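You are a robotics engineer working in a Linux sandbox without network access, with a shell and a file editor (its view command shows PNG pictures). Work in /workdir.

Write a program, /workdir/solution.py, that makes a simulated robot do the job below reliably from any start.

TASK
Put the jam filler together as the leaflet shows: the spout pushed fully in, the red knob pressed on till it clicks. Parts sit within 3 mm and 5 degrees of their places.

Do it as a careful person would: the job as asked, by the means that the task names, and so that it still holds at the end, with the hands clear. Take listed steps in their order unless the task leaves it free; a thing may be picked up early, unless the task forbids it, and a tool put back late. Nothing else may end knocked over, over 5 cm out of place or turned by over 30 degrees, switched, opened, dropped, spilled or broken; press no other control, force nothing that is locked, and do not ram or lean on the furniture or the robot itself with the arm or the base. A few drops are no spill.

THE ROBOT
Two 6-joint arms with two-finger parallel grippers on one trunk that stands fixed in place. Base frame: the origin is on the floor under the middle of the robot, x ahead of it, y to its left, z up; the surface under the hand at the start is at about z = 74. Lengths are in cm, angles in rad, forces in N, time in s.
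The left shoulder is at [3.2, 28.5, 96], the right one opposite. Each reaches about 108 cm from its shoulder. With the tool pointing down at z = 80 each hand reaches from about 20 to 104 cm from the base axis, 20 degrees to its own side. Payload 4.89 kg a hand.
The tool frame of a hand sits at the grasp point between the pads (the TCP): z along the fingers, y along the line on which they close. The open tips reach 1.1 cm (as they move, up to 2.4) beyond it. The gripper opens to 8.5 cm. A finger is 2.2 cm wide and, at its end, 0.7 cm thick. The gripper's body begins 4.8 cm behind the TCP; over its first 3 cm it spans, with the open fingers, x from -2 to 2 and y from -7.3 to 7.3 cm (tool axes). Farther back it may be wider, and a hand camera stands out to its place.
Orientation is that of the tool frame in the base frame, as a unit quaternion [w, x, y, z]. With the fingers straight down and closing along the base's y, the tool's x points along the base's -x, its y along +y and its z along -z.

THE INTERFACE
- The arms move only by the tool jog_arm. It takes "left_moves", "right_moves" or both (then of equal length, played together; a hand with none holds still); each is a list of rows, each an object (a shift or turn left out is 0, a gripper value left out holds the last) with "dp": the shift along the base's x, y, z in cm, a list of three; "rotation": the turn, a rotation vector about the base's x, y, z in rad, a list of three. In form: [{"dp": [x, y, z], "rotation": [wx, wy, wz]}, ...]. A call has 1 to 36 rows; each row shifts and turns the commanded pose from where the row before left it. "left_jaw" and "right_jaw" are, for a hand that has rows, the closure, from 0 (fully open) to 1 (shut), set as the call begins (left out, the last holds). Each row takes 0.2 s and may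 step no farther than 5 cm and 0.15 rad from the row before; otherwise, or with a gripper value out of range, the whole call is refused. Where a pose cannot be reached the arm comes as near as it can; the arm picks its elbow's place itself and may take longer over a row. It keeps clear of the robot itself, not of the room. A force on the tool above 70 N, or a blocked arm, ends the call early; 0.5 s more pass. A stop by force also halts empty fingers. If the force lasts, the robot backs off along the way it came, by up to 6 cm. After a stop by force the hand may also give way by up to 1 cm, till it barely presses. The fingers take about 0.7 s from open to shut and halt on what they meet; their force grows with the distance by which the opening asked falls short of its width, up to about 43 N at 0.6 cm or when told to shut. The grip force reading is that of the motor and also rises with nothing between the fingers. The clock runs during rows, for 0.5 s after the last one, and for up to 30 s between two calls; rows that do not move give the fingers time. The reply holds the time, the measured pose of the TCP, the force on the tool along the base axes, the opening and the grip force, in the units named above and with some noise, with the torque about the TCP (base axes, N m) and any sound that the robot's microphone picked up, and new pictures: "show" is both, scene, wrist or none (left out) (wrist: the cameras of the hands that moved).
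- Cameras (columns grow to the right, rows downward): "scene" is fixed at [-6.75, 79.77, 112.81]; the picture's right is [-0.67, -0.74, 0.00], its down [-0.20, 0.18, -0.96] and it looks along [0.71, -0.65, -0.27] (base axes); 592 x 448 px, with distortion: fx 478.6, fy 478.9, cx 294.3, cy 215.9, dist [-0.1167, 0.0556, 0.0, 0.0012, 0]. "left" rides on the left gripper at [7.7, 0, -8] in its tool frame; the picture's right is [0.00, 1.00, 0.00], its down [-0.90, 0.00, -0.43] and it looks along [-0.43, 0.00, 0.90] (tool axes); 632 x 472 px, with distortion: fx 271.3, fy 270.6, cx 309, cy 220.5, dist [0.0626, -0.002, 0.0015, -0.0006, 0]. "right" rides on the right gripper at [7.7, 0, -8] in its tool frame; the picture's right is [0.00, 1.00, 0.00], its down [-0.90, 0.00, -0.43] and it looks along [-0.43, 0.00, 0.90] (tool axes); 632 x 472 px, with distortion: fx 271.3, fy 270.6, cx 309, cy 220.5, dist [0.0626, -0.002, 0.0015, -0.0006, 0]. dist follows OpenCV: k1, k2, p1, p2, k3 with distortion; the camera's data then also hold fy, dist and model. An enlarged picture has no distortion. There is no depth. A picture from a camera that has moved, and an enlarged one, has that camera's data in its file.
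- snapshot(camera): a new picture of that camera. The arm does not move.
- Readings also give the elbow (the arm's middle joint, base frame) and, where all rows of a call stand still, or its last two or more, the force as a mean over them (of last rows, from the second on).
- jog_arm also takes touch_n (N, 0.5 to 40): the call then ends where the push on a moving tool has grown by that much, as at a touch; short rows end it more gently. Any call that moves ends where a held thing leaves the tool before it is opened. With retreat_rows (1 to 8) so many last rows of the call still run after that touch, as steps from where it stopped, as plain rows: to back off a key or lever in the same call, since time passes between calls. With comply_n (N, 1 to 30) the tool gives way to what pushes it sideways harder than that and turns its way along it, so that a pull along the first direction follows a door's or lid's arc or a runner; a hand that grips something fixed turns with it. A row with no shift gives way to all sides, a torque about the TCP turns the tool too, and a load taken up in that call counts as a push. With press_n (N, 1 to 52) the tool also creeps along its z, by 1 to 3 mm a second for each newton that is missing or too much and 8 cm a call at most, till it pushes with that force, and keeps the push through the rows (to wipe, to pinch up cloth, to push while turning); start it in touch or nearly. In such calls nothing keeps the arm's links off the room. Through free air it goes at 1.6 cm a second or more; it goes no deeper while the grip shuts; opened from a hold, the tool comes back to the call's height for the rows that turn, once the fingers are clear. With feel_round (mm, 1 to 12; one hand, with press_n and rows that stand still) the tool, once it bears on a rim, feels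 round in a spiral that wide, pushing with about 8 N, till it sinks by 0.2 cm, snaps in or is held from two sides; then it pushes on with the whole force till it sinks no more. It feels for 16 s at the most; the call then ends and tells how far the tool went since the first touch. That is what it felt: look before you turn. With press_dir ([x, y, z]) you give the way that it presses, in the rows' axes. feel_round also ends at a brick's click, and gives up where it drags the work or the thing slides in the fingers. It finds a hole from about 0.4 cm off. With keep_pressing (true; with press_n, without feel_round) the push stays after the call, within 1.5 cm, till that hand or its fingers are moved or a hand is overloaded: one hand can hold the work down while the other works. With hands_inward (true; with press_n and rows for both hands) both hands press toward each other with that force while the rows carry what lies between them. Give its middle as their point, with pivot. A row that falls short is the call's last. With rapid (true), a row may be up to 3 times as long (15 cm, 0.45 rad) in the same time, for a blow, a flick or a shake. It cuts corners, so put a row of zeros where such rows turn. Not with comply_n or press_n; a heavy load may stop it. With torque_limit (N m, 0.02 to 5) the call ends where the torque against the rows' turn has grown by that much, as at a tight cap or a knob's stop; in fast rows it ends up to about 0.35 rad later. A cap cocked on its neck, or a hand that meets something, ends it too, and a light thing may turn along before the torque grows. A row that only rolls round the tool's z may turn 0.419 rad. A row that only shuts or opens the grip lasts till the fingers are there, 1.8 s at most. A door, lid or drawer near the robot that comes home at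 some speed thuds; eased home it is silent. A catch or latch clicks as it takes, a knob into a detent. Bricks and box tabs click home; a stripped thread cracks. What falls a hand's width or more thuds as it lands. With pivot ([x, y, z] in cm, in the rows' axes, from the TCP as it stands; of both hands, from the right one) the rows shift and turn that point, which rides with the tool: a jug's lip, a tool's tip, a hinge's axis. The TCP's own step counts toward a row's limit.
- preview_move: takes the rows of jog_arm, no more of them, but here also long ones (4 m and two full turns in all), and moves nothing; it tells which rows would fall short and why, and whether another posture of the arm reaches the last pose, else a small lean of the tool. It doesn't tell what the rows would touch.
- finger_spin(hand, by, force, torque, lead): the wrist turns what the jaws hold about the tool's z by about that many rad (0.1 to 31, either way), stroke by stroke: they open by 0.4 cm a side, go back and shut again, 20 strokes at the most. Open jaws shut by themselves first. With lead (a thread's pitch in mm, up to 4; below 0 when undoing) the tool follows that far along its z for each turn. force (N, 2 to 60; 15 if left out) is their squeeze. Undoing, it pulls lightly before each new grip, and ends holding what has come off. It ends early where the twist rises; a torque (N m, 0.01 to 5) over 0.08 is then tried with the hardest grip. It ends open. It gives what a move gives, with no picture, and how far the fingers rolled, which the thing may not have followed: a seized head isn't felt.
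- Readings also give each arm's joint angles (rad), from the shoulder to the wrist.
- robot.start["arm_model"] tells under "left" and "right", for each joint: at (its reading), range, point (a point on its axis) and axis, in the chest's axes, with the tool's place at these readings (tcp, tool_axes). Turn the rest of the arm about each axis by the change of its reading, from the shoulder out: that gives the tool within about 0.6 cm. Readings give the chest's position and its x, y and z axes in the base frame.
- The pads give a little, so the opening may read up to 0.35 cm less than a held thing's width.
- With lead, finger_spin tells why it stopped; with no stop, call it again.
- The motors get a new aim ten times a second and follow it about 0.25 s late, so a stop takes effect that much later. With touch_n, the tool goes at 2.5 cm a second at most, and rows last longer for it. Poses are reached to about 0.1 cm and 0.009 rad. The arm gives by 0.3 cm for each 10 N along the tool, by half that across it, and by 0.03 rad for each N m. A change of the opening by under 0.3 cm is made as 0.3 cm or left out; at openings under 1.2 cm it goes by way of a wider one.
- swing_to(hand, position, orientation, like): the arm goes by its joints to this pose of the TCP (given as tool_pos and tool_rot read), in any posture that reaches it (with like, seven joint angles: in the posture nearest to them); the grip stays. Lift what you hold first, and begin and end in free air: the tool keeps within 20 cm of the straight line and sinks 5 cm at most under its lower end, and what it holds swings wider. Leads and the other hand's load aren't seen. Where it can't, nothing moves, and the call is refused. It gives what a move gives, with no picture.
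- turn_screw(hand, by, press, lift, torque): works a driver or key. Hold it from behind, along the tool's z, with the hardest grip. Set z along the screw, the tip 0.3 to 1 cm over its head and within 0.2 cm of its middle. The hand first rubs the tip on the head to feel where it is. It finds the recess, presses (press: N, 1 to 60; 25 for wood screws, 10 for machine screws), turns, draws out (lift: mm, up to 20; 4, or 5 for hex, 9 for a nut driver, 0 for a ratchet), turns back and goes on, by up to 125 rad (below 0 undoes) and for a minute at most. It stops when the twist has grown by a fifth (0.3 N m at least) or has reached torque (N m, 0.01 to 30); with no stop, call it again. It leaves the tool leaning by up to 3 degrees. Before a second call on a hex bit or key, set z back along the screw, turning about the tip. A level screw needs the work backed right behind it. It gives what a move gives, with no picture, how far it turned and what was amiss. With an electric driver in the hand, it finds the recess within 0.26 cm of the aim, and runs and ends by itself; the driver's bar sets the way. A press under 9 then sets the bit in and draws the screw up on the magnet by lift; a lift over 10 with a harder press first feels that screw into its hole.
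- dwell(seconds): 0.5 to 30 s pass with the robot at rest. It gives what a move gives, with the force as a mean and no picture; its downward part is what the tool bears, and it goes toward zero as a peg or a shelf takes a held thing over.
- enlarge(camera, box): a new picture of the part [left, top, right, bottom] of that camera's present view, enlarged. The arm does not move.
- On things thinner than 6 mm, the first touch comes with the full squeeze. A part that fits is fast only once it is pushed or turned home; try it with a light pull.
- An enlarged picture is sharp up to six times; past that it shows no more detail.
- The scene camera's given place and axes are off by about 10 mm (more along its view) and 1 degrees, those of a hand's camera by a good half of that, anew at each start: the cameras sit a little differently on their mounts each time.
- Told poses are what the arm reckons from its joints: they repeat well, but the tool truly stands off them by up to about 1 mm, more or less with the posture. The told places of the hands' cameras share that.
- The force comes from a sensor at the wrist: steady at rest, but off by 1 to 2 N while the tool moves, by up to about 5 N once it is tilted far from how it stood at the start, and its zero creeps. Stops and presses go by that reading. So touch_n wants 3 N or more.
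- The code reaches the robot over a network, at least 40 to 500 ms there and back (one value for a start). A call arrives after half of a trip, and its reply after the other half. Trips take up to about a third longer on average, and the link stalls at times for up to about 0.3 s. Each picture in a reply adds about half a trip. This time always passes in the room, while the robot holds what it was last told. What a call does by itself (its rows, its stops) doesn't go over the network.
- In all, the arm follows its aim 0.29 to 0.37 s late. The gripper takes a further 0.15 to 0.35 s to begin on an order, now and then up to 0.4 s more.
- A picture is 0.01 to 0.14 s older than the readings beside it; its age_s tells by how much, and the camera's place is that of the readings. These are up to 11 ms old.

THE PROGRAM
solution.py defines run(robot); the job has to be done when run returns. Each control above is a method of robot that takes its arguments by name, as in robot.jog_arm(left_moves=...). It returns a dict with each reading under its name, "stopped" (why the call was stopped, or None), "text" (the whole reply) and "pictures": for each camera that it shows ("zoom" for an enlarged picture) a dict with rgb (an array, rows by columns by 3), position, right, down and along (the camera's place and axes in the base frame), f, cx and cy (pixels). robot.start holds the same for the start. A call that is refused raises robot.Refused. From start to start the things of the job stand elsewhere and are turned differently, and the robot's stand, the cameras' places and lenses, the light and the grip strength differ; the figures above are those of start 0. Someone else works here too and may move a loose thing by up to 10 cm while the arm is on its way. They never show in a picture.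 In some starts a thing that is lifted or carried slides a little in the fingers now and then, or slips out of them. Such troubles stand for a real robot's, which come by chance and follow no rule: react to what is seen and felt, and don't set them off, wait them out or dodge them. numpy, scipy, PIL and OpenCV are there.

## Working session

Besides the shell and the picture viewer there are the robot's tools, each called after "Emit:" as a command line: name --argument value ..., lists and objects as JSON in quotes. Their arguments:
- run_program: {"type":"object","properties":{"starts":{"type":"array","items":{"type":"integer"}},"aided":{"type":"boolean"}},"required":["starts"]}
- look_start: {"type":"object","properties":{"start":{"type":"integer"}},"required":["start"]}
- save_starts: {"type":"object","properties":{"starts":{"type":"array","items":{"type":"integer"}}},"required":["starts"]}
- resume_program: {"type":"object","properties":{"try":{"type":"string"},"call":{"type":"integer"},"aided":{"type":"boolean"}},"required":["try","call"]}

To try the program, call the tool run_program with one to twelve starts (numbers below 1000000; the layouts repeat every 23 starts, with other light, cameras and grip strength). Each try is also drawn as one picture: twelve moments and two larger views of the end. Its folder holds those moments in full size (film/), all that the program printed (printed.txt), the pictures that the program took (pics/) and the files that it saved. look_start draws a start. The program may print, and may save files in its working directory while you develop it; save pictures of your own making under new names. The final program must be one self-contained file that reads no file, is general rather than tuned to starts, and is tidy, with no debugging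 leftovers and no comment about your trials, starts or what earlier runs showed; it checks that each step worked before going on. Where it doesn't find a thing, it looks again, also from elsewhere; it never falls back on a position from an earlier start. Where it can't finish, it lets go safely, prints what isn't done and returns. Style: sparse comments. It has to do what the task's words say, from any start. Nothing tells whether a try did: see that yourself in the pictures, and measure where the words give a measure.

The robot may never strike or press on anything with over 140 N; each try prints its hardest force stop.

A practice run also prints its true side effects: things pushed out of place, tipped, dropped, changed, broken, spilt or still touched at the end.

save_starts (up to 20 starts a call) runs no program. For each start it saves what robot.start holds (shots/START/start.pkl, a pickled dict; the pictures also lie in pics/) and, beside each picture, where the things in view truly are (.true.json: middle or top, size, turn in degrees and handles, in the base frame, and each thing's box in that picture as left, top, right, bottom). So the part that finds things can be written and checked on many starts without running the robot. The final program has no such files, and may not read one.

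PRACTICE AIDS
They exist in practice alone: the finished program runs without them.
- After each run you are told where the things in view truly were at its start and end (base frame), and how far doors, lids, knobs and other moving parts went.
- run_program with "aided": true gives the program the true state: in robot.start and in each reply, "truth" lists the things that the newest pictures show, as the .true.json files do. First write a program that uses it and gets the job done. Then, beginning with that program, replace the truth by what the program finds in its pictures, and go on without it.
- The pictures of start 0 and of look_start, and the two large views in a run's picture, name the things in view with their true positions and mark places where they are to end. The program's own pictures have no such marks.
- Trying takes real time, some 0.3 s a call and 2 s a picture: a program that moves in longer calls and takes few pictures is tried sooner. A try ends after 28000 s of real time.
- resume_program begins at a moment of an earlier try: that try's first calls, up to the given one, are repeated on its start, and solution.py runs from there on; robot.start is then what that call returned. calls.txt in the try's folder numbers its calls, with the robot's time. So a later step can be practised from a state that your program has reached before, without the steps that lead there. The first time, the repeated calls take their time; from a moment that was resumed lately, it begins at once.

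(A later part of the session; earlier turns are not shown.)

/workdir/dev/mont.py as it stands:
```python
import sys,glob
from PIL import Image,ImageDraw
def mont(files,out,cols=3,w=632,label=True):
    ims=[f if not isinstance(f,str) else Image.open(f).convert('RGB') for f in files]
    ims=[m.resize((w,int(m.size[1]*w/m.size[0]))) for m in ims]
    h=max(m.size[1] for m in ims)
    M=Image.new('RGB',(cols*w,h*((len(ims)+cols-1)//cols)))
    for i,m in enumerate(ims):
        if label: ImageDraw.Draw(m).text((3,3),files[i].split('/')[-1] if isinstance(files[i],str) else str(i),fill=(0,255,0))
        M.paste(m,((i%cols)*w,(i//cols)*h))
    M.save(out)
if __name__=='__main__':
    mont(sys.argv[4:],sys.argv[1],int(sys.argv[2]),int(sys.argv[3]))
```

View /tmp/a.png

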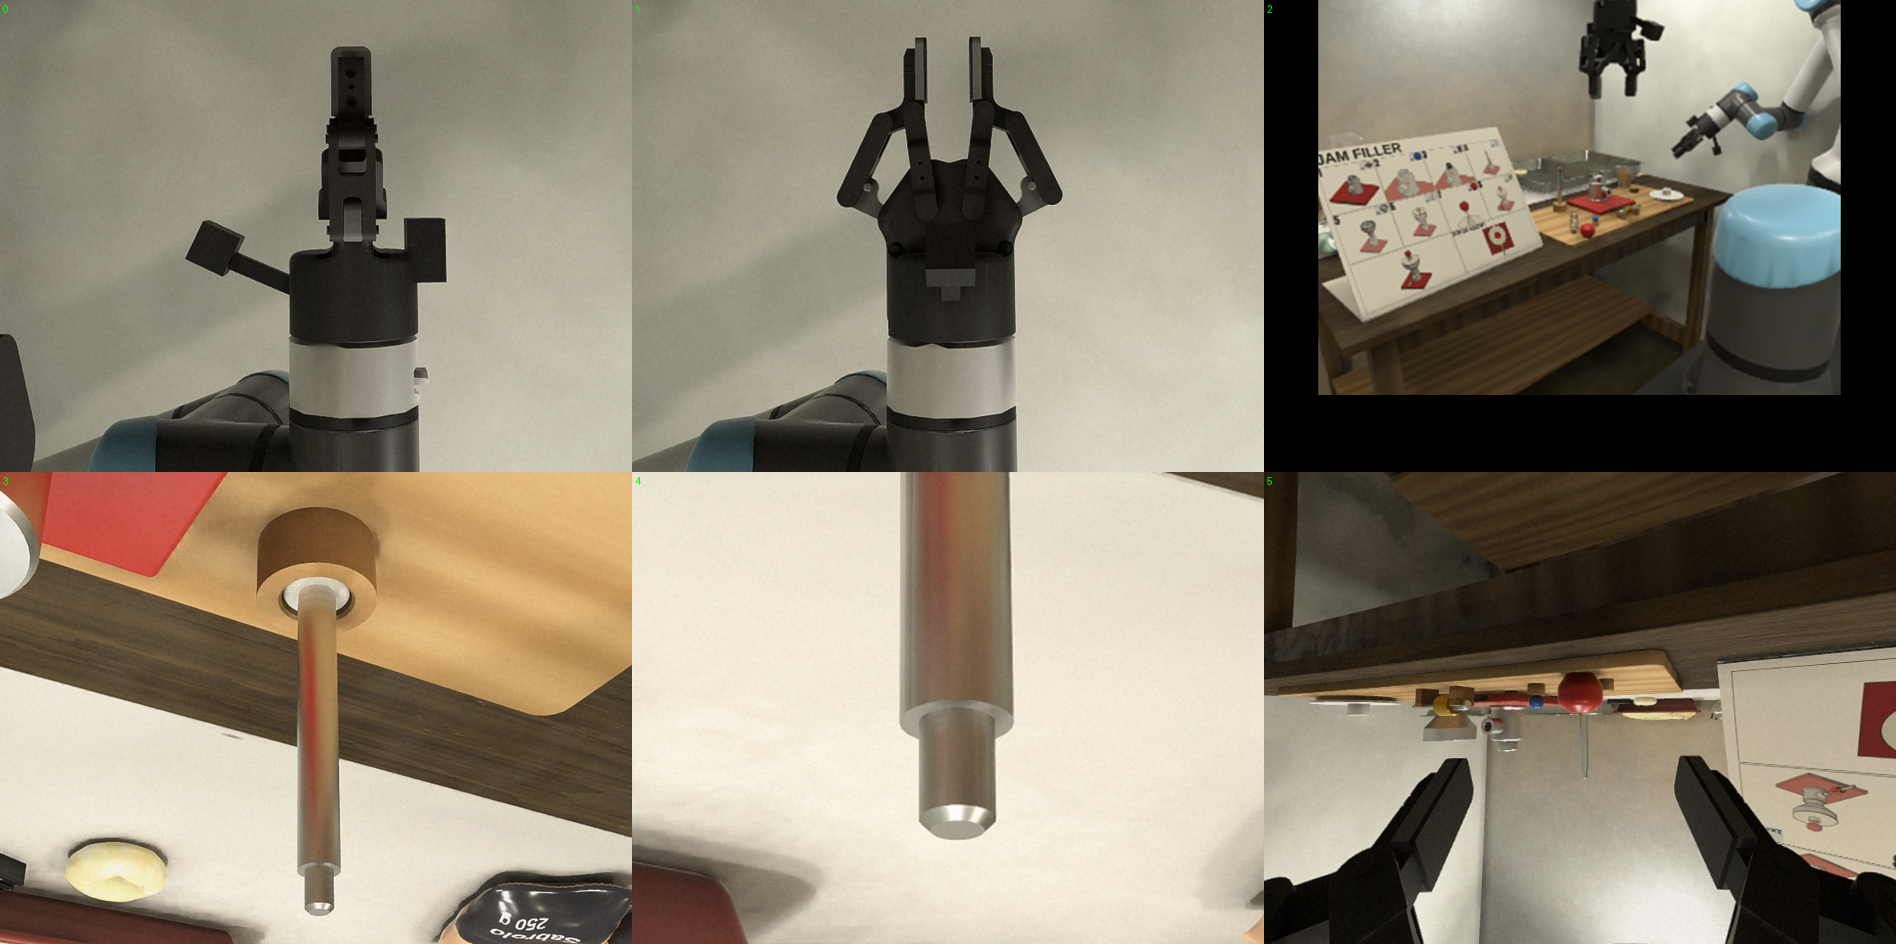

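```bash
cd /workdir/dev; cat > p1_geom.py <<'E'
import itertools

import cv2
import numpy as np
from scipy.spatial.transform import Rotation

X, Y, Z = np.eye(3)
RNG = np.random.default_rng(0)


# ---------------------------------------------------------------- geometry

def vec(*values):
    return np.array(values, float)


def unit(v):
    return v / np.maximum(np.linalg.norm(v, axis=-1, keepdims=True), 1e-9)


def length(v):
    return np.linalg.norm(v, axis=-1)


def rotation(w):
    return Rotation.from_rotvec(w).as_matrix()


def turn(axis, degrees):
    return rotation(np.radians(degrees) * axis)


def rotvec(R):
    return Rotation.from_matrix(R).as_rotvec()


def angle(a, b):
    return np.degrees(np.arccos(np.clip(unit(a) @ unit(b), -1, 1)))


def frame(position=(0, 0, 0), R=np.eye(3)):
    T = np.eye(4)
    T[:3, :3], T[:3, 3] = R, position
    return T


def along(position, axis):
    """A frame whose z is the given axis."""
    z = unit(np.array(axis, float))
    x = unit(np.cross(Y if abs(z[1]) < 0.9 else X, z))
    return frame(position, np.column_stack([x, np.cross(z, x), z]))


def inverse(T):
    return frame(-T[:3, :3].T @ T[:3, 3], T[:3, :3].T)


def apply(T, points):
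    return np.asarray(points, float) @ T[:3, :3].T + T[:3, 3]


def shifted(T, d):
    return frame(T[:3, 3] + d, T[:3, :3])


def nudged(T, d, centre):
    """T shifted by d[:3] and turned by d[3:] about centre."""
    R = rotation(d[3:])
    return frame(centre + d[:3] + R @ (T[:3, 3] - centre), R @ T[:3, :3])


def difference(T, T0):
    return np.r_[T[:3, 3] - T0[:3, 3], rotvec(T[:3, :3] @ T0[:3, :3].T)]


def line_points(a, b, step):
    n = max(1, int(round(length(b - a) / step)))
    return a + np.outer((np.arange(n) + 0.5) / n, b - a), np.tile(unit(b - a), (n, 1))


class Lathe:
    """A solid of revolution about z; its (radius, height) outline runs up the outside."""
    CELL, RIM = 0.02, 1.5

    def __init__(self, outline, crease=20):
        self.outline = p = np.array(outline, float)
        self.side = np.roll(p, -1, 0) - p
        self.normal = unit(self.side[:, ::-1] * (1, -1))
        self.real = p[:, 0] + np.roll(p[:, 0], -1) > 0
        self.sharp = (self.normal * np.roll(self.normal, 1, 0)).sum(1) < np.cos(np.radians(crease))
        self.low = vec(0, p[:, 1].min() - self.RIM)
        self.high = p.max(0) + self.RIM
        self.centre = vec(0, 0, (p[:, 1].min() + p[:, 1].max()) / 2)
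        self.radius = np.hypot(p[:, 0], p[:, 1] - self.centre[2]).max()
        r, h = np.meshgrid(*(np.arange(a, b + 2 * self.CELL, self.CELL)
                             for a, b in zip(self.low, self.high)), indexing="ij")
        r = r + 1e-6
        near, inside = np.full(r.shape, np.inf), np.zeros(r.shape, bool)
        for (r0, h0), (dr, dh) in zip(p[self.real], self.side[self.real]):
            t = np.clip(((r - r0) * dr + (h - h0) * dh) / (dr * dr + dh * dh), 0, 1)
            near = np.minimum(near, np.hypot(r - r0 - t * dr, h - h0 - t * dh))
            if dh:
                inside ^= ((h0 > h) != (h0 + dh > h)) & (r < r0 + (h - h0) * dr / dh)
        self.table = np.where(inside, -near, near).astype(np.float32)

    def distance(self, p):
        r, h = np.hypot(p[..., 0], p[..., 1]), p[..., 2]
        rc, hc = np.minimum(r, self.high[0]), np.clip(h, self.low[1], self.high[1])
        i, j = (rc / self.CELL + 0.5).astype(int), ((hc - self.low[1]) / self.CELL + 0.5).astype(int)
        return self.table[i, j] + np.hypot(r - rc, h - hc)

    def edges(self, eye, step):
        """Points and tangents of the creases and the outline, as seen from eye."""
        found = []
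        rho, phi = np.hypot(eye[0], eye[1]) + 1e-9, np.arctan2(eye[1], eye[0])
        for i, (r, h) in enumerate(self.outline):
            if r > 0:
                n = max(10, int(2 * np.pi * r / step))
                a = (np.arange(n) + 0.37 * i) * 2 * np.pi / n
                if not self.sharp[i]:
                    sight = np.column_stack([rho * np.cos(a - phi) - r, np.full(n, eye[2] - h)])
                    a = a[(sight @ self.normal[i]) * (sight @ self.normal[i - 1]) < 0]
                c, s = np.cos(a), np.sin(a)
                found.append((np.column_stack([r * c, r * s, h + 0 * a]), np.column_stack([-s, c, 0 * a])))
            (nr, nh), (dr, dh) = self.normal[i], self.side[i]
            if self.real[i] and nr > 0.05:
                k = (nr * r - nh * (eye[2] - h)) / (nr * rho)
                for a in (phi + np.arccos(k), phi - np.arccos(k)) if abs(k) < 1 else ():
                    out = vec(np.cos(a), np.sin(a), 0)
                    found.append(line_points(out * r + Z * h, out * (r + dr) + Z * (h + dh), step))
        return [np.vstack(part) for part in zip(*found)]

    def surface(self, step):
        rings = np.vstack([np.vstack([p, line_points(p, p + s, step)[0]]) if length(s) > step else p
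                           for p, s in zip(self.outline[self.real], self.side[self.real])])
        points = []
        for r, h in rings:
            a = np.linspace(0, 2 * np.pi, max(1, int(2 * np.pi * r / step + 0.9)), endpoint=False)
            points.append(np.column_stack([r * np.cos(a), r * np.sin(a), h + 0 * a]))
        return np.vstack(points)


class Block:
    """A box between two corners; its drawn edges stop short of the rounded corners."""

    def __init__(self, low, high, corner=0.0):
        self.low, self.high, self.corner = vec(*low), vec(*high), corner
        self.centre, self.half = (self.low + self.high) / 2, (self.high - self.low) / 2
        self.radius = length(self.half)

    def distance(self, p):
        q = np.abs(p - self.centre) - self.half
        return length(np.maximum(q, 0)) + np.minimum(q.max(-1), 0)

    def edges(self, eye, step):
        found = []
        for k, u, v in itertools.product(range(2 if self.corner else 3), (-1, 1), (-1, 1)):
            middle = self.centre + np.roll((0, u, v), k) * self.half
            reach = np.eye(3)[k] * (self.half[k] - self.corner)
            found.append(line_points(middle - reach, middle + reach, 2 * step))
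        return [np.vstack(part) for part in zip(*found)]


class Body:
    """Shapes at fixed places in one frame."""

    def __init__(self, *shapes):
        self.shapes = [s if isinstance(s, tuple) else (s, np.eye(4)) for s in shapes]
        self.into = [inverse(T) for _, T in self.shapes]
        self.centre = apply(self.shapes[0][1], self.shapes[0][0].centre)
        self.radius = max(length(apply(T, s.centre) - self.centre) + s.radius for s, T in self.shapes)

    def distance(self, p):
        return np.min([s.distance(apply(T, p)) for (s, _), T in zip(self.shapes, self.into)], 0)

    def edges(self, eye, step):
        found = []
        for (shape, T), into in zip(self.shapes, self.into):
            points, tangents = shape.edges(apply(into, eye), step)
            found.append((apply(T, points), tangents @ T[:3, :3].T))
        return [np.vstack(part) for part in zip(*found)]


def hidden(shape, points, eye, depth=0.025):
    """Which sight lines from the points to the eye pass through the shape."""
    ray = unit(eye - points)
    middle = ((shape.centre - points) * ray).sum(1)
    half = np.sqrt(np.maximum(shape.radius ** 2 - ((shape.centre - points) ** 2).sum(1) + middle ** 2, 0))
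    t, end = np.maximum(middle - half, 0.06), np.minimum(middle + half, length(eye - points) - 1)
    blocked = np.zeros(len(points), bool)
    live = np.flatnonzero(t < end)
    while len(live):
        ahead = t[live, None] + np.arange(4) * 0.08
        d = shape.distance(points[live, None] + ahead[..., None] * ray[live, None])
        blocked[live] = d.min(1) < -depth
        t[live] = ahead[:, -1] + np.maximum(0.7 * d[:, -1], 0.1)
        live = live[~blocked[live] & (t[live] < end[live])]
    return blocked
E
cat > p2_view.py <<'E'


# ---------------------------------------------------------------- pictures and edge fitting

class View:
    """An undistorted picture, its camera and the things that may block its sight."""

    def __init__(self, picture, mount=np.eye(4), blinds=()):
        self.rgb = np.ascontiguousarray(picture["rgb"])
        self.f = vec(picture["f"], picture.get("fy", picture["f"]))
        self.c = vec(picture["cx"], picture["cy"])
        if picture.get("dist") is not None:
            K = np.array([[self.f[0], 0, self.c[0]], [0, self.f[1], self.c[1]], [0, 0, 1]])
            self.rgb = cv2.undistort(self.rgb, K, np.array(picture["dist"], float))
        axes = np.column_stack([picture["right"], picture["down"], picture["along"]])
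        self.told = frame(picture["position"], rotation(rotvec(axes)))
        self.size = vec(*self.rgb.shape[1::-1])
        self.blinds = list(blinds)
        self.remount(mount)
        smooth = cv2.GaussianBlur(self.rgb.astype(np.float32), (0, 0), 0.9)
        gx, gy = (cv2.Scharr(smooth, -1, *d, scale=1 / 32) for d in ((1, 0), (0, 1)))
        self.tensor = np.dstack([(a * b).sum(2) for a, b in ((gx, gx), (gx, gy), (gy, gy))])
        self.grain = max(1.0, np.sqrt(np.percentile(self.tensor[..., 0] + self.tensor[..., 2], 40)))

    def remount(self, mount):
        self.T = self.told @ mount
        self.eye, self.R = self.T[:3, 3], self.T[:3, :3]

    def project(self, points):
        q = (points - self.eye) @ self.R
        return q[..., :2] / np.maximum(q[..., 2:], 1e-3) * self.f + self.c

    def ray(self, pixels):
        q = (np.asarray(pixels, float) - self.c) / self.f
        return unit(np.concatenate([q, np.ones_like(q[..., :1])], -1) @ self.R.T)

    def on_level(self, pixels, z):
        ray = self.ray(pixels)
        return self.eye + ray * (z - self.eye[2]) / np.minimum(ray[..., 2:], -1e-3)

    def scale(self, point):
        """Pixels per cm at a point."""
        return self.f[0] / max((point - self.eye) @ self.R[:, 2], 1.0)

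    def sees(self, points, margin=3):
        uv = self.project(points)
        ok = ((uv > margin) & (uv < self.size - margin - 1)).all(1)
        for shape, T in self.blinds:
            into = inverse(T)
            ok[ok] = ~hidden(shape, apply(into, points[ok]), apply(into, self.eye))
        return ok

    def outline(self, shape, T, step):
        """The visible edge points of a shape, their pixels, and their normals in the picture."""
        eye = apply(inverse(T), self.eye)
        points, tangents = shape.edges(eye, step)
        keep = ~hidden(shape, points, eye)
        points, tangents = apply(T, points[keep]), tangents[keep] @ T[:3, :3].T
        keep = self.sees(points) & (np.abs((unit(points - self.eye) * tangents).sum(1)) < 0.97)
        points, tangents = points[keep], tangents[keep]
        uv = self.project(points)
        return points, uv, unit(self.project(points + 0.01 * tangents) - uv)[:, ::-1] * (1, -1)

    def sample(self, image, uv):
        return cv2.remap(image, uv.astype(np.float32), None, cv2.INTER_LINEAR)

    def crossings(self, uv, normals, reach):
        """Strength and exact offset of the picture's edges along each normal, for each pixel."""
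        offsets = np.arange(-reach - 1, reach + 2)
        J = self.sample(self.tensor, uv[:, None] + offsets[:, None] * normals[:, None])
        nx, ny = normals[:, :1], normals[:, 1:]
        energy = np.maximum(J[..., 0] * nx * nx + 2 * J[..., 1] * nx * ny + J[..., 2] * ny * ny, 0)
        aligned = np.clip((energy / (J[..., 0] + J[..., 2] + 1e-6) - 0.72) / 0.18, 0, 1)[:, 1:-1]
        m = np.sqrt(energy) / self.grain
        a, b, c = m[:, :-2], m[:, 1:-1], m[:, 2:]
        excess = np.maximum(b - 1.2, 0)
        strength = ((b >= a) & (b > c)) * aligned * excess / (excess + 1.0)
        return strength, offsets[1:-1] + np.clip(0.5 * (a - c) / np.minimum(a - 2 * b + c, -1e-6), -0.5, 0.5)

    def slopes(self, points, normals, centre):
        """Pixels that each point moves along its normal for a shift, and a turn about centre."""
        q = (points - self.eye) @ self.R
        n = normals * self.f / q[:, 2:]
        g = np.column_stack([n, -(n * q[:, :2]).sum(1) / q[:, 2]]) @ self.R.T
        return np.hstack([g, np.cross(points - centre, g)])


def widen(strength, sigma):
    out = strength.copy()
    for k in range(1, min(int(2.3 * sigma) + 1, strength.shape[1])):
        w = np.exp(-0.5 * (k / sigma) ** 2)
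        np.maximum(out[:, k:], w * strength[:, :-k], out=out[:, k:])
        np.maximum(out[:, :-k], w * strength[:, k:], out=out[:, :-k])
    return out


class Fit:
    """The pose near T at which a shape's edges best meet those of the views.

    The columns of freedom are the shifts and turns (about the shape's centre) that may be
    expected. The score is the share of the edges that are met, beyond chance.
    """

    def __init__(self, shape, T, views, freedom, search=True, points=260):
        self.shape, self.T, self.views, self.freedom = shape, T, views, freedom
        self.score, self.scores, self.count, self.information = 0.0, [], 0, np.zeros((6, 6))
        self.moved = np.zeros(freedom.shape[1])
        self.step = getattr(shape, "spacing", shape.radius) * 26 / points
        for scale in (1.0, 0.3) if search else ():
            self.search(scale)
        for sigma in (1.6, 1.0):
            self.polish(sigma)

    @property
    def centre(self):
        return apply(self.T, self.shape.centre)

    def move(self, d):
        self.T = nudged(self.T, self.freedom @ d, self.centre)
        self.moved += d

    def measure(self, scale):
        traces = [(v, *v.outline(self.shape, self.T, self.step)) for v in self.views]
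        traces = [t for t in traces if len(t[1]) >= 8]
        if not traces:
            return None
        J = np.vstack([v.slopes(p, n, self.centre) for v, p, _, n in traces])
        spread = scale * length(J @ self.freedom)
        reach = int(np.clip(2.5 * spread.max(), 9, 90))
        strength, offset = zip(*(v.crossings(uv, n, reach) for v, _, uv, n in traces))
        return J, np.vstack(strength), np.vstack(offset), spread.mean(), [len(s) for s in strength]

    def search(self, scale):
        data = self.measure(scale)
        if data is None:
            return
        J, strength, _, spread, _ = data
        J = (J @ self.freedom).astype(np.float32)
        rows, width = np.arange(len(J)) * strength.shape[1], strength.shape[1]
        cloud = RNG.normal(size=(700, J.shape[1])) * scale
        cloud[0] = 0
        for stage in range(6):
            sigma = max(1.1, 0.22 * spread * 0.62 ** stage)
            table = widen(strength, sigma)
            table -= 0.7 * cv2.blur(table, (2 * int(4 * sigma) + 1, 1))
            table[:, [0, -1]] = 0
            index = np.clip((cloud.astype(np.float32) @ J.T + width / 2).astype(np.int32), 0, width - 1)
            merit = table.ravel()[index + rows].mean(1) - 0.002 * ((cloud + self.moved) ** 2).sum(1)
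            best = cloud[np.argsort(-merit)[:30]]
            stir = (best[RNG.integers(30, size=320)] - best[RNG.integers(30, size=320)]) * 0.45
            stir += RNG.normal(size=stir.shape) * 0.12 * scale * 0.62 ** stage
            cloud = np.vstack([best, best[RNG.integers(30, size=320) ** 2 // 30] + stir])
        self.move(best[0])

    def polish(self, sigma):
        data = self.measure(0)
        if data is None:
            self.score, self.scores, self.count = 0.0, [], 0
            return
        J, strength, offset, _, counts = data
        A, d = J @ self.freedom, np.zeros(len(self.moved))
        for _ in range(8):
            miss = offset - (A @ d)[:, None]
            pull = strength * np.exp(-0.5 * (miss / sigma) ** 2)
            pick = np.arange(len(A)), pull.argmax(1)
            w = pull[pick]
            H = A.T @ (A * w[:, None]) + np.eye(len(d))
            d += np.linalg.solve(H, A.T @ (w * miss[pick]) - self.moved - d)
        self.move(d)
        chance = widen(strength, sigma).mean(1)
        met = (w - chance) / (1 - chance)
        self.score, self.count = met.mean(), len(met)
        self.scores = [part.mean() for part in np.split(met, np.cumsum(counts)[:-1])]
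        self.information = J.T @ (J * w[:, None])


def freedom(shift, tilt=0.0, spin=0.0, axis=Z):
    """Expected shifts (cm, along the base axes), tilt of an axis and spin about it (degrees)."""
    B = np.zeros((6, 6))
    B[:3, :3] = np.diag(np.broadcast_to(shift, 3))
    B[3:, 3:] = along((0, 0, 0), axis)[:3, :3] * np.radians([tilt, tilt, spin])
    return B[:, B.any(0)]
E
cat > off.py <<'E'
import sys,json,glob,pickle,os
for f in ['p1_geom.py','p2_view.py']: exec(open('/workdir/dev/'+f).read())
from PIL import Image
sys.path.insert(0,'/workdir/dev')
from mont import mont
def loadpic(path):
    d=json.load(open(path[:-4]+'.json')); d['rgb']=np.array(Image.open(path).convert('RGB')); return d
def draw(v,items,step=.12,col=(0,255,0)):
    im=v.rgb.copy()
    for shape,T in items:
        p,uv,n=v.outline(shape,T,step)
        for a in uv: cv2.circle(im,(int(a[0]*16),int(a[1]*16)),12,col,-1,cv2.LINE_AA,4)
    return Image.fromarray(im)
E
cat > m1.py <<'E'
from off import *
import time
L=pickle.load(open('../runs/005_start0/log.pkl','rb'))
VL=[View(p) for p in L if p['tag']=='pump']
VR=[View(loadpic(f'../runs/004_start0/pics/{n:03d}_zoom.png')) for n in (4,8,12,16,20)]
def pump(p):
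    body=Lathe([(0,1.2),(p['rf'],1.2),(p['rf'],p['hf']),(p['rb'],p['hf2']),(p['rb'],p['hs']-p['cs']),(p['rb']-p['cs'],p['hs']),(p['rc'],p['hs']),(p['rc'],8.6-p['cc']),(p['rc']-p['cc'],8.6),(p['ri']+p['ci'],8.6),(p['ri'],8.6-p['ci2']),(p['ri'],2.5),(0,2.5)])
    port=Lathe([(0,2.),(p['rp'],2.),(p['rp'],p['lp']),(p['rq']+p['cq'],p['lp']),(p['rq'],p['lp']-p['cq2']),(p['rq'],2.7),(0,2.7)])
    return Body(body,(port,along((0,0,p['hp']),-X)),Block((p['x0'],-7.5,0),(p['x1'],7.5,1.2),.4))
P=dict(rf=2.9,hf=1.5,hf2=1.8,rb=2.6,hs=6.6,cs=.2,rc=1.6,cc=.12,ri=1.15,ci=.2,ci2=.2,rp=1.25,lp=4.8,rq=.65,cq=.2,cq2=.2,hp=4.,x0=-9,x1=5)
if __name__=='__main__':
    m=pump(P); T=frame((76.5,-6,75.2)); ims=[]
    for v in VL[:4]+VR[1:3]:
        t=time.time(); f=Fit(m,T,[v],freedom(.7,.6,.6)); print(np.round(difference(f.T,T),3),f.score,f.count,time.time()-t)
        ims.append(draw(v,[(m,f.T)]))
    mont(ims,'/tmp/a.png',3,632)
E
python3 m1.py
```

```text
[-0.096  0.037  0.644 -0.001 -0.003 -0.021] 0.31901447895245133 122 0.07753896713256836
[-0.299 -0.033  0.416 -0.008 -0.011  0.001] 0.21959663682769617 121 0.08903908729553223
[-0.382 -0.21   0.82  -0.008  0.004 -0.004] 0.27777948796009266 116 0.0826883316040039
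[-0.331  0.208  0.748 -0.001 -0.004 -0.006] 0.24726929677033868 114 0.0785377025604248
[-7.290e-01  5.940e-01  1.104e+00  8.000e-03  1.000e-03 -5.000e-03] 0.3323394102945857 121 0.09341955184936523
[-0.151  0.695  0.146  0.015 -0.014  0.005] 0.17607740530012997 120 0.08300209045410156
```

View /tmp/a.png

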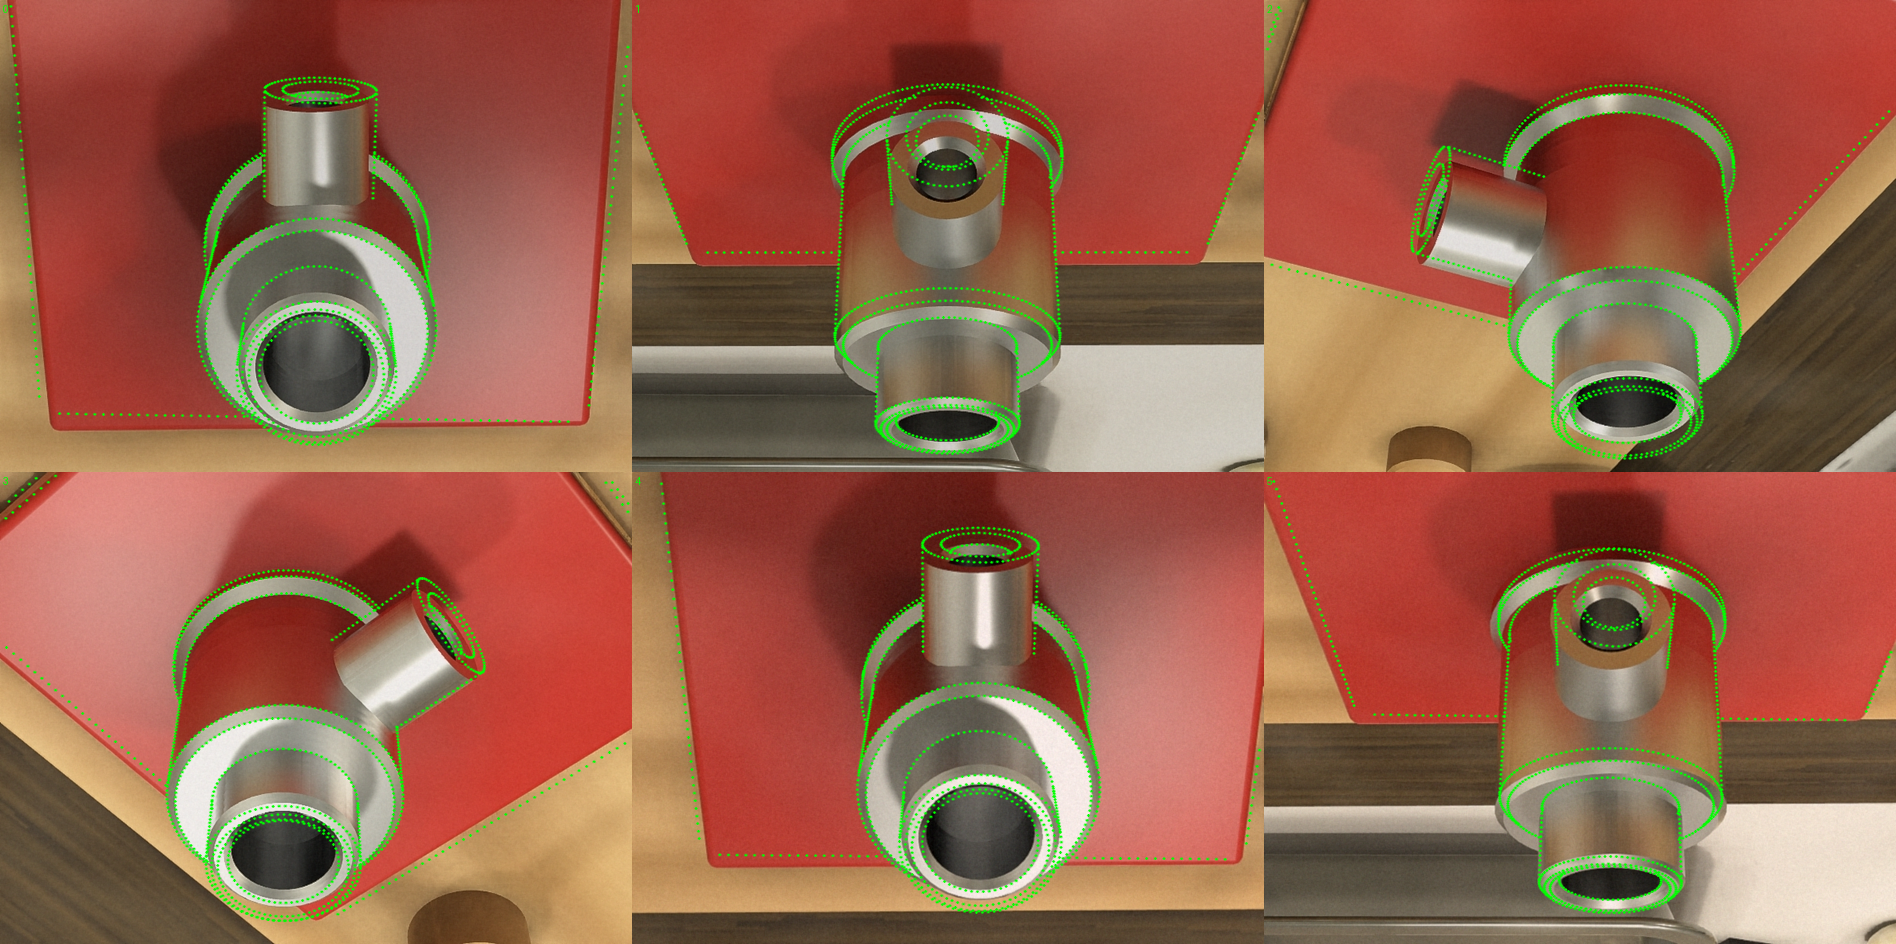

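```bash
cd /workdir/dev; python3 - <<'E'
s=open('p1_geom.py').read()
s=s.replace("import itertools\n","import functools\nimport itertools\n")
s=s.replace("""self.centre[2]).max()
        r, h = np.meshgrid""","""self.centre[2]).max()

    @functools.cached_property
    def table(self):
        r, h = np.meshgrid""")
s=s.replace("zip(p[self.real], self.side[self.real]):\n            t = np.clip","zip(self.outline[self.real], self.side[self.real]):\n            t = np.clip")
s=s.replace("self.table = np.where(inside","return np.where(inside")
open('p1_geom.py','w').write(s)
E
cat >> off.py <<'E'
from scipy.spatial import cKDTree
def joint(build,P,sig,views,hands,mounts,msig=(.6,.012),vsig=(.02,.0005),sched=(12,8,6,4,3,2,1.5,1.2,1,1),step=.15,verbose=True):
    """build(P)->(shape,T); sig: dict of prior sigmas; mounts dict hand->T (updated if msig)"""
    P=dict(P); keys=[k for k in P if sig.get(k,0)>0]; H=sorted(set(hands)); mounts=dict(mounts)
    dv=[np.eye(4) for v in views]
    nk=len(keys); n=nk+6*len(H)+6*len(views)
    S=np.r_[[sig[k] for k in keys],np.tile(np.repeat(msig,3),len(H)),np.tile(np.repeat(vsig,3),len(views))]+1e-9
    tot=np.zeros(n)
    for sigma in sched:
        shape,T=build(P); pert=[build({**P,k:P[k]+1e-3}) for k in keys]
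        Js,St,Of=[],[],[]
        for i,(v,h) in enumerate(zip(views,hands)):
            v.remount(mounts[h]@dv[i])
            p,uv,nr=v.outline(shape,T,step)
            J=np.zeros((len(p),n))
            for j,(s2,T2) in enumerate(pert):
                q=apply(T2,s2.edges(apply(inverse(T2),v.eye),step)[0])
                d,ix=cKDTree(q).query(p)
                J[:,j]=np.where(d<.02,((v.project(q[ix])-uv)*nr).sum(1)/1e-3,0)
            G=-v.slopes(p,nr,v.eye); G=np.hstack([G[:,:3]@v.R,G[:,3:]@v.R])
            J[:,nk+6*H.index(h):][:,:6]=G
            Gc=-v.slopes(p,nr,p.mean(0)+0*v.eye)
            J[:,nk+6*len(H)+6*i:][:,:6]=G
            st,of=v.crossings(uv,nr,int(4*sigma+6)); Js.append(J);St.append(st);Of.append(of)
        J,st,of=np.vstack(Js)*S,np.vstack(St),np.vstack(Of); d=np.zeros(n)
        for it in range(10):
            miss=of-(J@d)[:,None]; pull=st*np.exp(-.5*(miss/sigma)**2); pk=np.arange(len(J)),pull.argmax(1); w=pull[pk]/max(1,sigma)**2*.3
            d+=np.linalg.solve(J.T@(J*w[:,None])+np.eye(n),J.T@(w*miss[pk])-tot-d)
        tot+=d; d=d*S
        for j,k in enumerate(keys): P[k]+=d[j]
        for j,h in enumerate(H): e=d[nk+6*j:][:6]; mounts[h]=mounts[h]@frame(e[:3],rotation(e[3:]))
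        for i in range(len(views)): e=d[nk+6*len(H)+6*i:][:6]; dv[i]=dv[i]@frame(e[:3],rotation(e[3:]))
    for i,(v,h) in enumerate(zip(views,hands)): v.remount(mounts[h]@dv[i])
    if verbose:
        print('score',pull[pk].mean().round(3),{k:round(float(P[k]),3) for k in keys})
        if msig[0]>0:
            for h in H: print(h,np.round(difference(mounts[h],np.eye(4)),4))
            print('view err',np.round([difference(x,np.eye(4))[:3] for x in dv],3).tolist())
    return P,mounts
np.set_printoptions(suppress=True,linewidth=160)
E
cat > m2.py <<'E'
from m1 import *
P.update(rf=3.0,hs=7.0,hp=4.6,rb=2.6,rp=1.25,lp=4.7,x=76.5,y=-6,z=75.2,yaw=0,x1=5.2,hf=1.45,hf2=1.75)
def build(p): return pump(p),frame((p['x'],p['y'],p['z']),turn(Z,p['yaw']))
sig={k:.3 for k in P}; sig.update(x0=0,yaw=.3,cs=.05,cc=.03,ci=.05,ci2=.05,cq=.05,cq2=.05)
V=VL+VR; hands=['l']*len(VL)+['r']*len(VR)
M={'l':np.eye(4),'r':np.eye(4)}
P2,M=joint(build,P,sig,V,hands,M,sched=(20,15,12,10,8,6,5,4,3,2,1.5,1.2,1,1))
pickle.dump((P2,M),open('m2.pkl','wb'))
mont([draw(v,[build(P2)]) for v in VL[:4]+VR[1:3]],'/tmp/a.png',3,632)
E
time python3 m2.py
```

```text
score 0.737 {'rf': 3.01, 'hf': 1.616, 'hf2': 1.944, 'rb': 2.697, 'hs': 6.721, 'cs': 0.001, 'rc': 1.506, 'cc': 0.003, 'ri': 1.287, 'ci': 0.2, 'ci2': 0.003, 'rp': 1.245, 'lp': 4.835, 'rq': 0.647, 'cq': 0.191, 'cq2': 0.194, 'hp': 4.544, 'x1': 5.531, 'x': 76.038, 'y': -6.034, 'z': 75.351, 'yaw': 0.011}
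l [-0.0039 -0.2111 -0.9329  0.0087 -0.0012  0.0082]
r [-0.3931 -0.0088 -0.2171  0.0038 -0.0089  0.0071]
view err [[-0.02, -0.011, 0.019], [-0.0, -0.009, -0.014], [-0.01, -0.003, 0.016], [0.008, 0.012, -0.033], [0.022, 0.011, 0.01], [-0.034, -0.0, 0.008], [0.014, -0.007, 0.004], [0.008, 0.002, -0.014], [-0.02, 0.033, 0.021], [0.032, -0.028, -0.021]]
real	0m35.161s
user	0m34.124s
sys	0m5.732s
```

View /tmp/a.png

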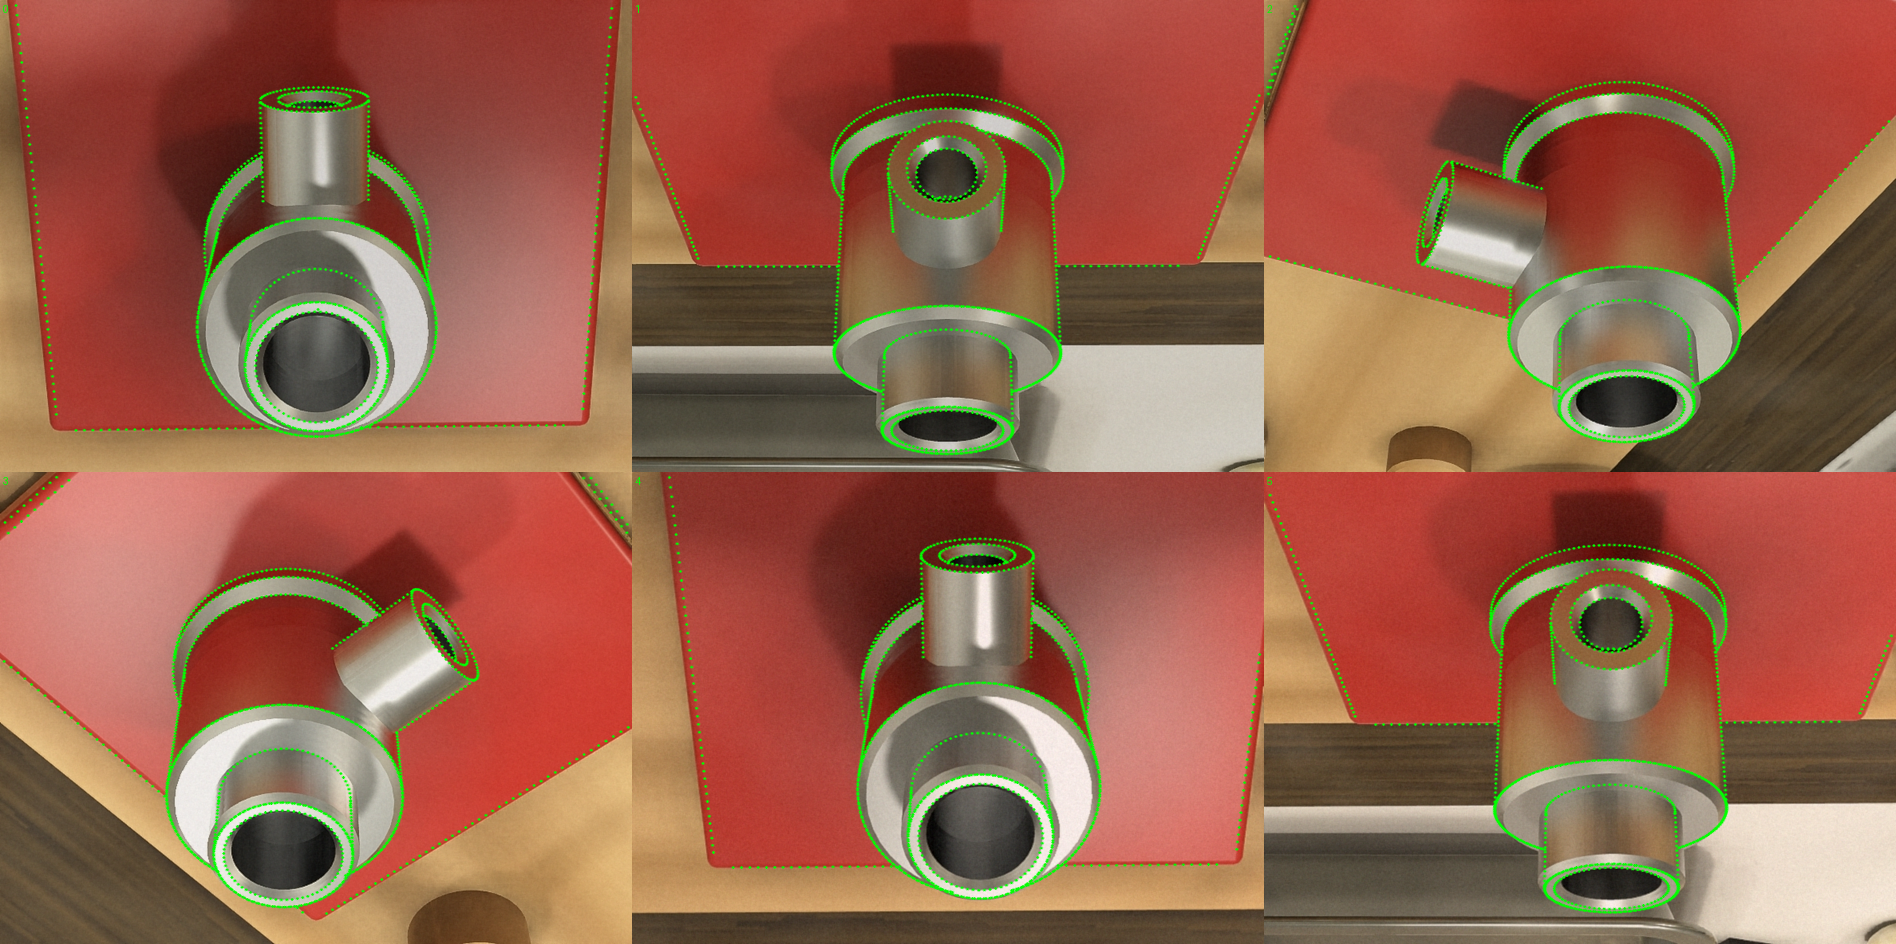

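```bash
cd /workdir/dev; cat > m3.py <<'E'
from m1 import *
import m1
_,M=pickle.load(open('m2.pkl','rb'))
P=dict(rf=3.0,hf=1.6,hf2=1.9,rb=2.7,hs=7.0,cs=.25,rc=1.65,cc=.15,ri=1.12,ci=.18,ci2=.18,rp=1.25,lp=4.8,rq=.65,cq=.2,cq2=.2,hp=4.55,x0=-8.5,x1=5.5,x=76.04,y=-6.03,z=75.35,yaw=0)
def build(p): return pump(p),frame((p['x'],p['y'],p['z']),turn(Z,p['yaw']))
sig={k:.05 for k in P}; sig.update(x0=0,yaw=.3,x=.3,y=.3,z=.3)
V=VL+VR; hands=['l']*len(VL)+['r']*len(VR)
P2,M=joint(build,P,sig,V,hands,M,sched=(2.5,2,1.5,1.2,1,1,1),vsig=(.03,.001))
pickle.dump((P2,M),open('m3.pkl','wb'))
E
python3 m3.py
cat > m4.py <<'E'
from off import *
_,M=pickle.load(open('m3.pkl','rb'))
L=pickle.load(open('../runs/005_start0/log.pkl','rb'))
def vs(tag,old=(),oh='r'):
    V=[(View(p),p['hand'][0]) for p in L if p['tag']==tag]+[(View(loadpic(f'../runs/004_start0/pics/{n:03d}_zoom.png')),oh) for n in old]
    for v,h in V: v.remount(M[h])
    return [v for v,h in V],[h for v,h in V]
def pos(p,ax=Z): return along((p['x'],p['y'],p['z']),ax)
def plunger(p): return Lathe([(0,0),(.9,0),(p['rh'],.15),(p['rh'],p['hh']),(p['rr'],p['hh']),(p['rr'],p['hs']),(p['rp'],p['hs']),(p['rp'],12.6-p['c']),(p['rp']-p['c'],12.6),(0,12.6)])
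def cup(p): return Lathe([(0,0),(p['rc'],0),(p['rc'],p['hc']),(p['ri'],p['hc']),(p['ri'],.01),(0,.01)])
def spout(p): return Lathe([(0,0),(p['r1']-p['c1'],0),(p['r1'],p['c1h']),(p['r1'],p['h1']),(p['r2']-p['c2'],p['h1']),(p['r2'],p['h1']+p['c2']),(p['r2'],p['h2']-p['c2']),(p['r2']-p['c2'],p['h2']),(p['r3'],p['h2']),(p['r3'],p['h3']),(p['r4'],p['h4']),(0,p['h4'])])
def hopper(p): return Lathe([(p['ri'],0),(p['rn'],0),(p['rn'],p['hn']),(p['ro'],p['hc']),(p['ro'],p['hl']),(p['rl'],p['hl']+.05),(p['rl'],p['H']-.1),(p['rt'],p['H']),(p['rw'],p['H']),(p['rw'],p['hw']),(p['rh'],p['hh']),(p['rh'],1.6),(p['ri'],1.6)])
def cover(p): return Lathe([(p['ri'],0),(p['rl'],0),(p['rl'],p['h1']),(p['ro'],p['h1']),(p['ro'],p['h2']),(p['rb'],p['h2']),(p['rb'],p['H']-p['c']),(p['rb']-p['c'],p['H']),(p['ri'],p['H'])])
def knob(p): return Lathe([(0,0),(p['r0'],0),(p['r1'],p['h1']),(p['r2'],p['h2']),(p['r2'],p['h3']),(p['r4'],p['h4']),(p['r5'],3.1),(0,3.1)],crease=80)
jobs={
'plunger':(vs('plunger'),lambda p:(Body(plunger(p),cup(p)),pos(p)),dict(x=79,y=6,z=75.3,rh=1.05,hh=2.0,rr=.5,hs=11.4,rp=.33,c=.1,rc=1.8,hc=2.2,ri=1.15)),
'spout':(vs('spout'),lambda p:(spout(p),pos(p,-Y)),dict(x=62.5,y=-.7,z=77.3,r1=.62,c1=.15,c1h=.2,h1=1.8,r2=1.15,c2=.15,h2=4.0,r3=.45,h3=7.9,r4=.33,h4=8.4)),
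'hop':(vs('hop',(24,26)),lambda p:(hopper(p),pos(p)),dict(x=83.6,y=-27,z=75.3,ri=1.7,rn=2.0,hn=1.9,ro=5.1,hc=5.7,hl=7.7,rl=5.2,H=8,rt=5.1,rw=4.85,hw=5.8,rh=1.55,hh=2.1)),
'cov':(vs('cov',(29,31)),lambda p:(cover(p),pos(p)),dict(x=66.1,y=-26.6,z=75.3,ri=.62,rl=4.7,h1=.7,ro=5.3,h2=1.0,rb=1.3,H=2.8,c=.1)),
'knob':(vs('knob'),lambda p:(knob(p),pos(p)),dict(x=60.1,y=13.6,z=75.3,r0=1.05,r1=1.6,h1=.6,r2=1.8,h2=1.2,h3=2.0,r4=1.5,h4=2.7,r5=.9)),
}
if __name__=='__main__':
  ims=[]
  for name in sys.argv[1:]:
    (V,H),build,P=jobs[name]
    sig={k:.08 for k in P}; sig.update(x=.2,y=.2,z=.2)
    for k in ('c','c1','c2'): 
        if k in P: sig[k]=.02
    print(name)
    P2,_=joint(build,P,sig,V,H,M,msig=(0,0),vsig=(.03,.001),sched=(7,5,4,3,2,1.5,1.2,1,1),step=.1 if name not in('hop','cov') else .25)
    ims+=[draw(v,[build(P2)],step=.12 if name not in('hop','cov') else .25) for v in {'plunger':V[2:4],'spout':[V[0],V[-2]],'hop':[V[0],V[2],V[-1]] if name=='hop' else 0,'cov':[V[0],V[-1]],'knob':V[-3:]}[name]]
  mont(ims,'/tmp/a.png',4,474)
E
time python3 m4.py plunger spout hop cov knob
```

```text
score 0.769 {'rf': 3.009, 'hf': 1.618, 'hf2': 1.945, 'rb': 2.695, 'hs': 6.934, 'cs': 0.21, 'rc': 1.658, 'cc': 0.157, 'ri': 1.133, 'ci': 0.153, 'ci2': 0.171, 'rp': 1.244, 'lp': 4.831, 'rq': 0.648, 'cq': 0.191, 'cq2': 0.194, 'hp': 4.545, 'x1': 5.526, 'x': 76.05, 'y': -6.025, 'z': 75.356, 'yaw': -0.004}
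l [ 0.0092 -0.1747 -0.9194  0.0098 -0.0014  0.0084]
r [-0.3813  0.024  -0.2018  0.0047 -0.009   0.0074]
view err [[-0.023, -0.01, 0.024], [-0.002, -0.021, -0.018], [-0.005, 0.004, 0.017], [0.002, 0.018, -0.033], [0.027, 0.009, 0.01], [-0.03, -0.008, 0.007], [0.016, -0.011, 0.005], [0.008, -0.008, -0.022], [-0.023, 0.042, 0.031], [0.028, -0.014, -0.02]]
plunger
score 0.686 {'x': 79.001, 'y': 5.986, 'z': 75.232, 'rh': 1.14, 'hh': 1.903, 'rr': 0.619, 'hs': 11.487, 'rp': 0.413, 'c': 0.003, 'rc': 1.958, 'hc': 1.987, 'ri': 1.246}
spout
score 0.316 {'x': 62.306, 'y': -0.52, 'z': 77.285, 'r1': 0.614, 'c1': 0.148, 'c1h': 0.048, 'h1': 1.844, 'r2': 1.185, 'c2': 0.107, 'h2': 4.113, 'r3': 0.438, 'h3': 7.892, 'r4': 0.423, 'h4': 8.47}
hop
score 0.748 {'x': 83.579, 'y': -27.048, 'z': 75.089, 'ri': 1.717, 'rn': 2.121, 'hn': 1.856, 'ro': 5.268, 'hc': 5.677, 'hl': 8.105, 'rl': 5.334, 'H': 8.264, 'rt': 5.006, 'rw': 5.003, 'hw': 5.682, 'rh': 1.703, 'hh': 1.818}
cov
score 0.833 {'x': 66.108, 'y': -26.654, 'z': 75.337, 'ri': 0.667, 'rl': 5.47, 'h1': 0.908, 'ro': 5.471, 'h2': 0.908, 'rb': 1.345, 'H': 2.775, 'c': 0.107}
knob
score 0.262 {'x': 60.041, 'y': 13.673, 'z': 75.137, 'r0': 1.143, 'r1': 1.603, 'h1': 0.647, 'r2': 1.871, 'h2': 1.119, 'h3': 2.043, 'r4': 1.55, 'h4': 2.73, 'r5': 1.016}
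real	0m15.485s
user	0m20.589s
sys	0m0.576s
```

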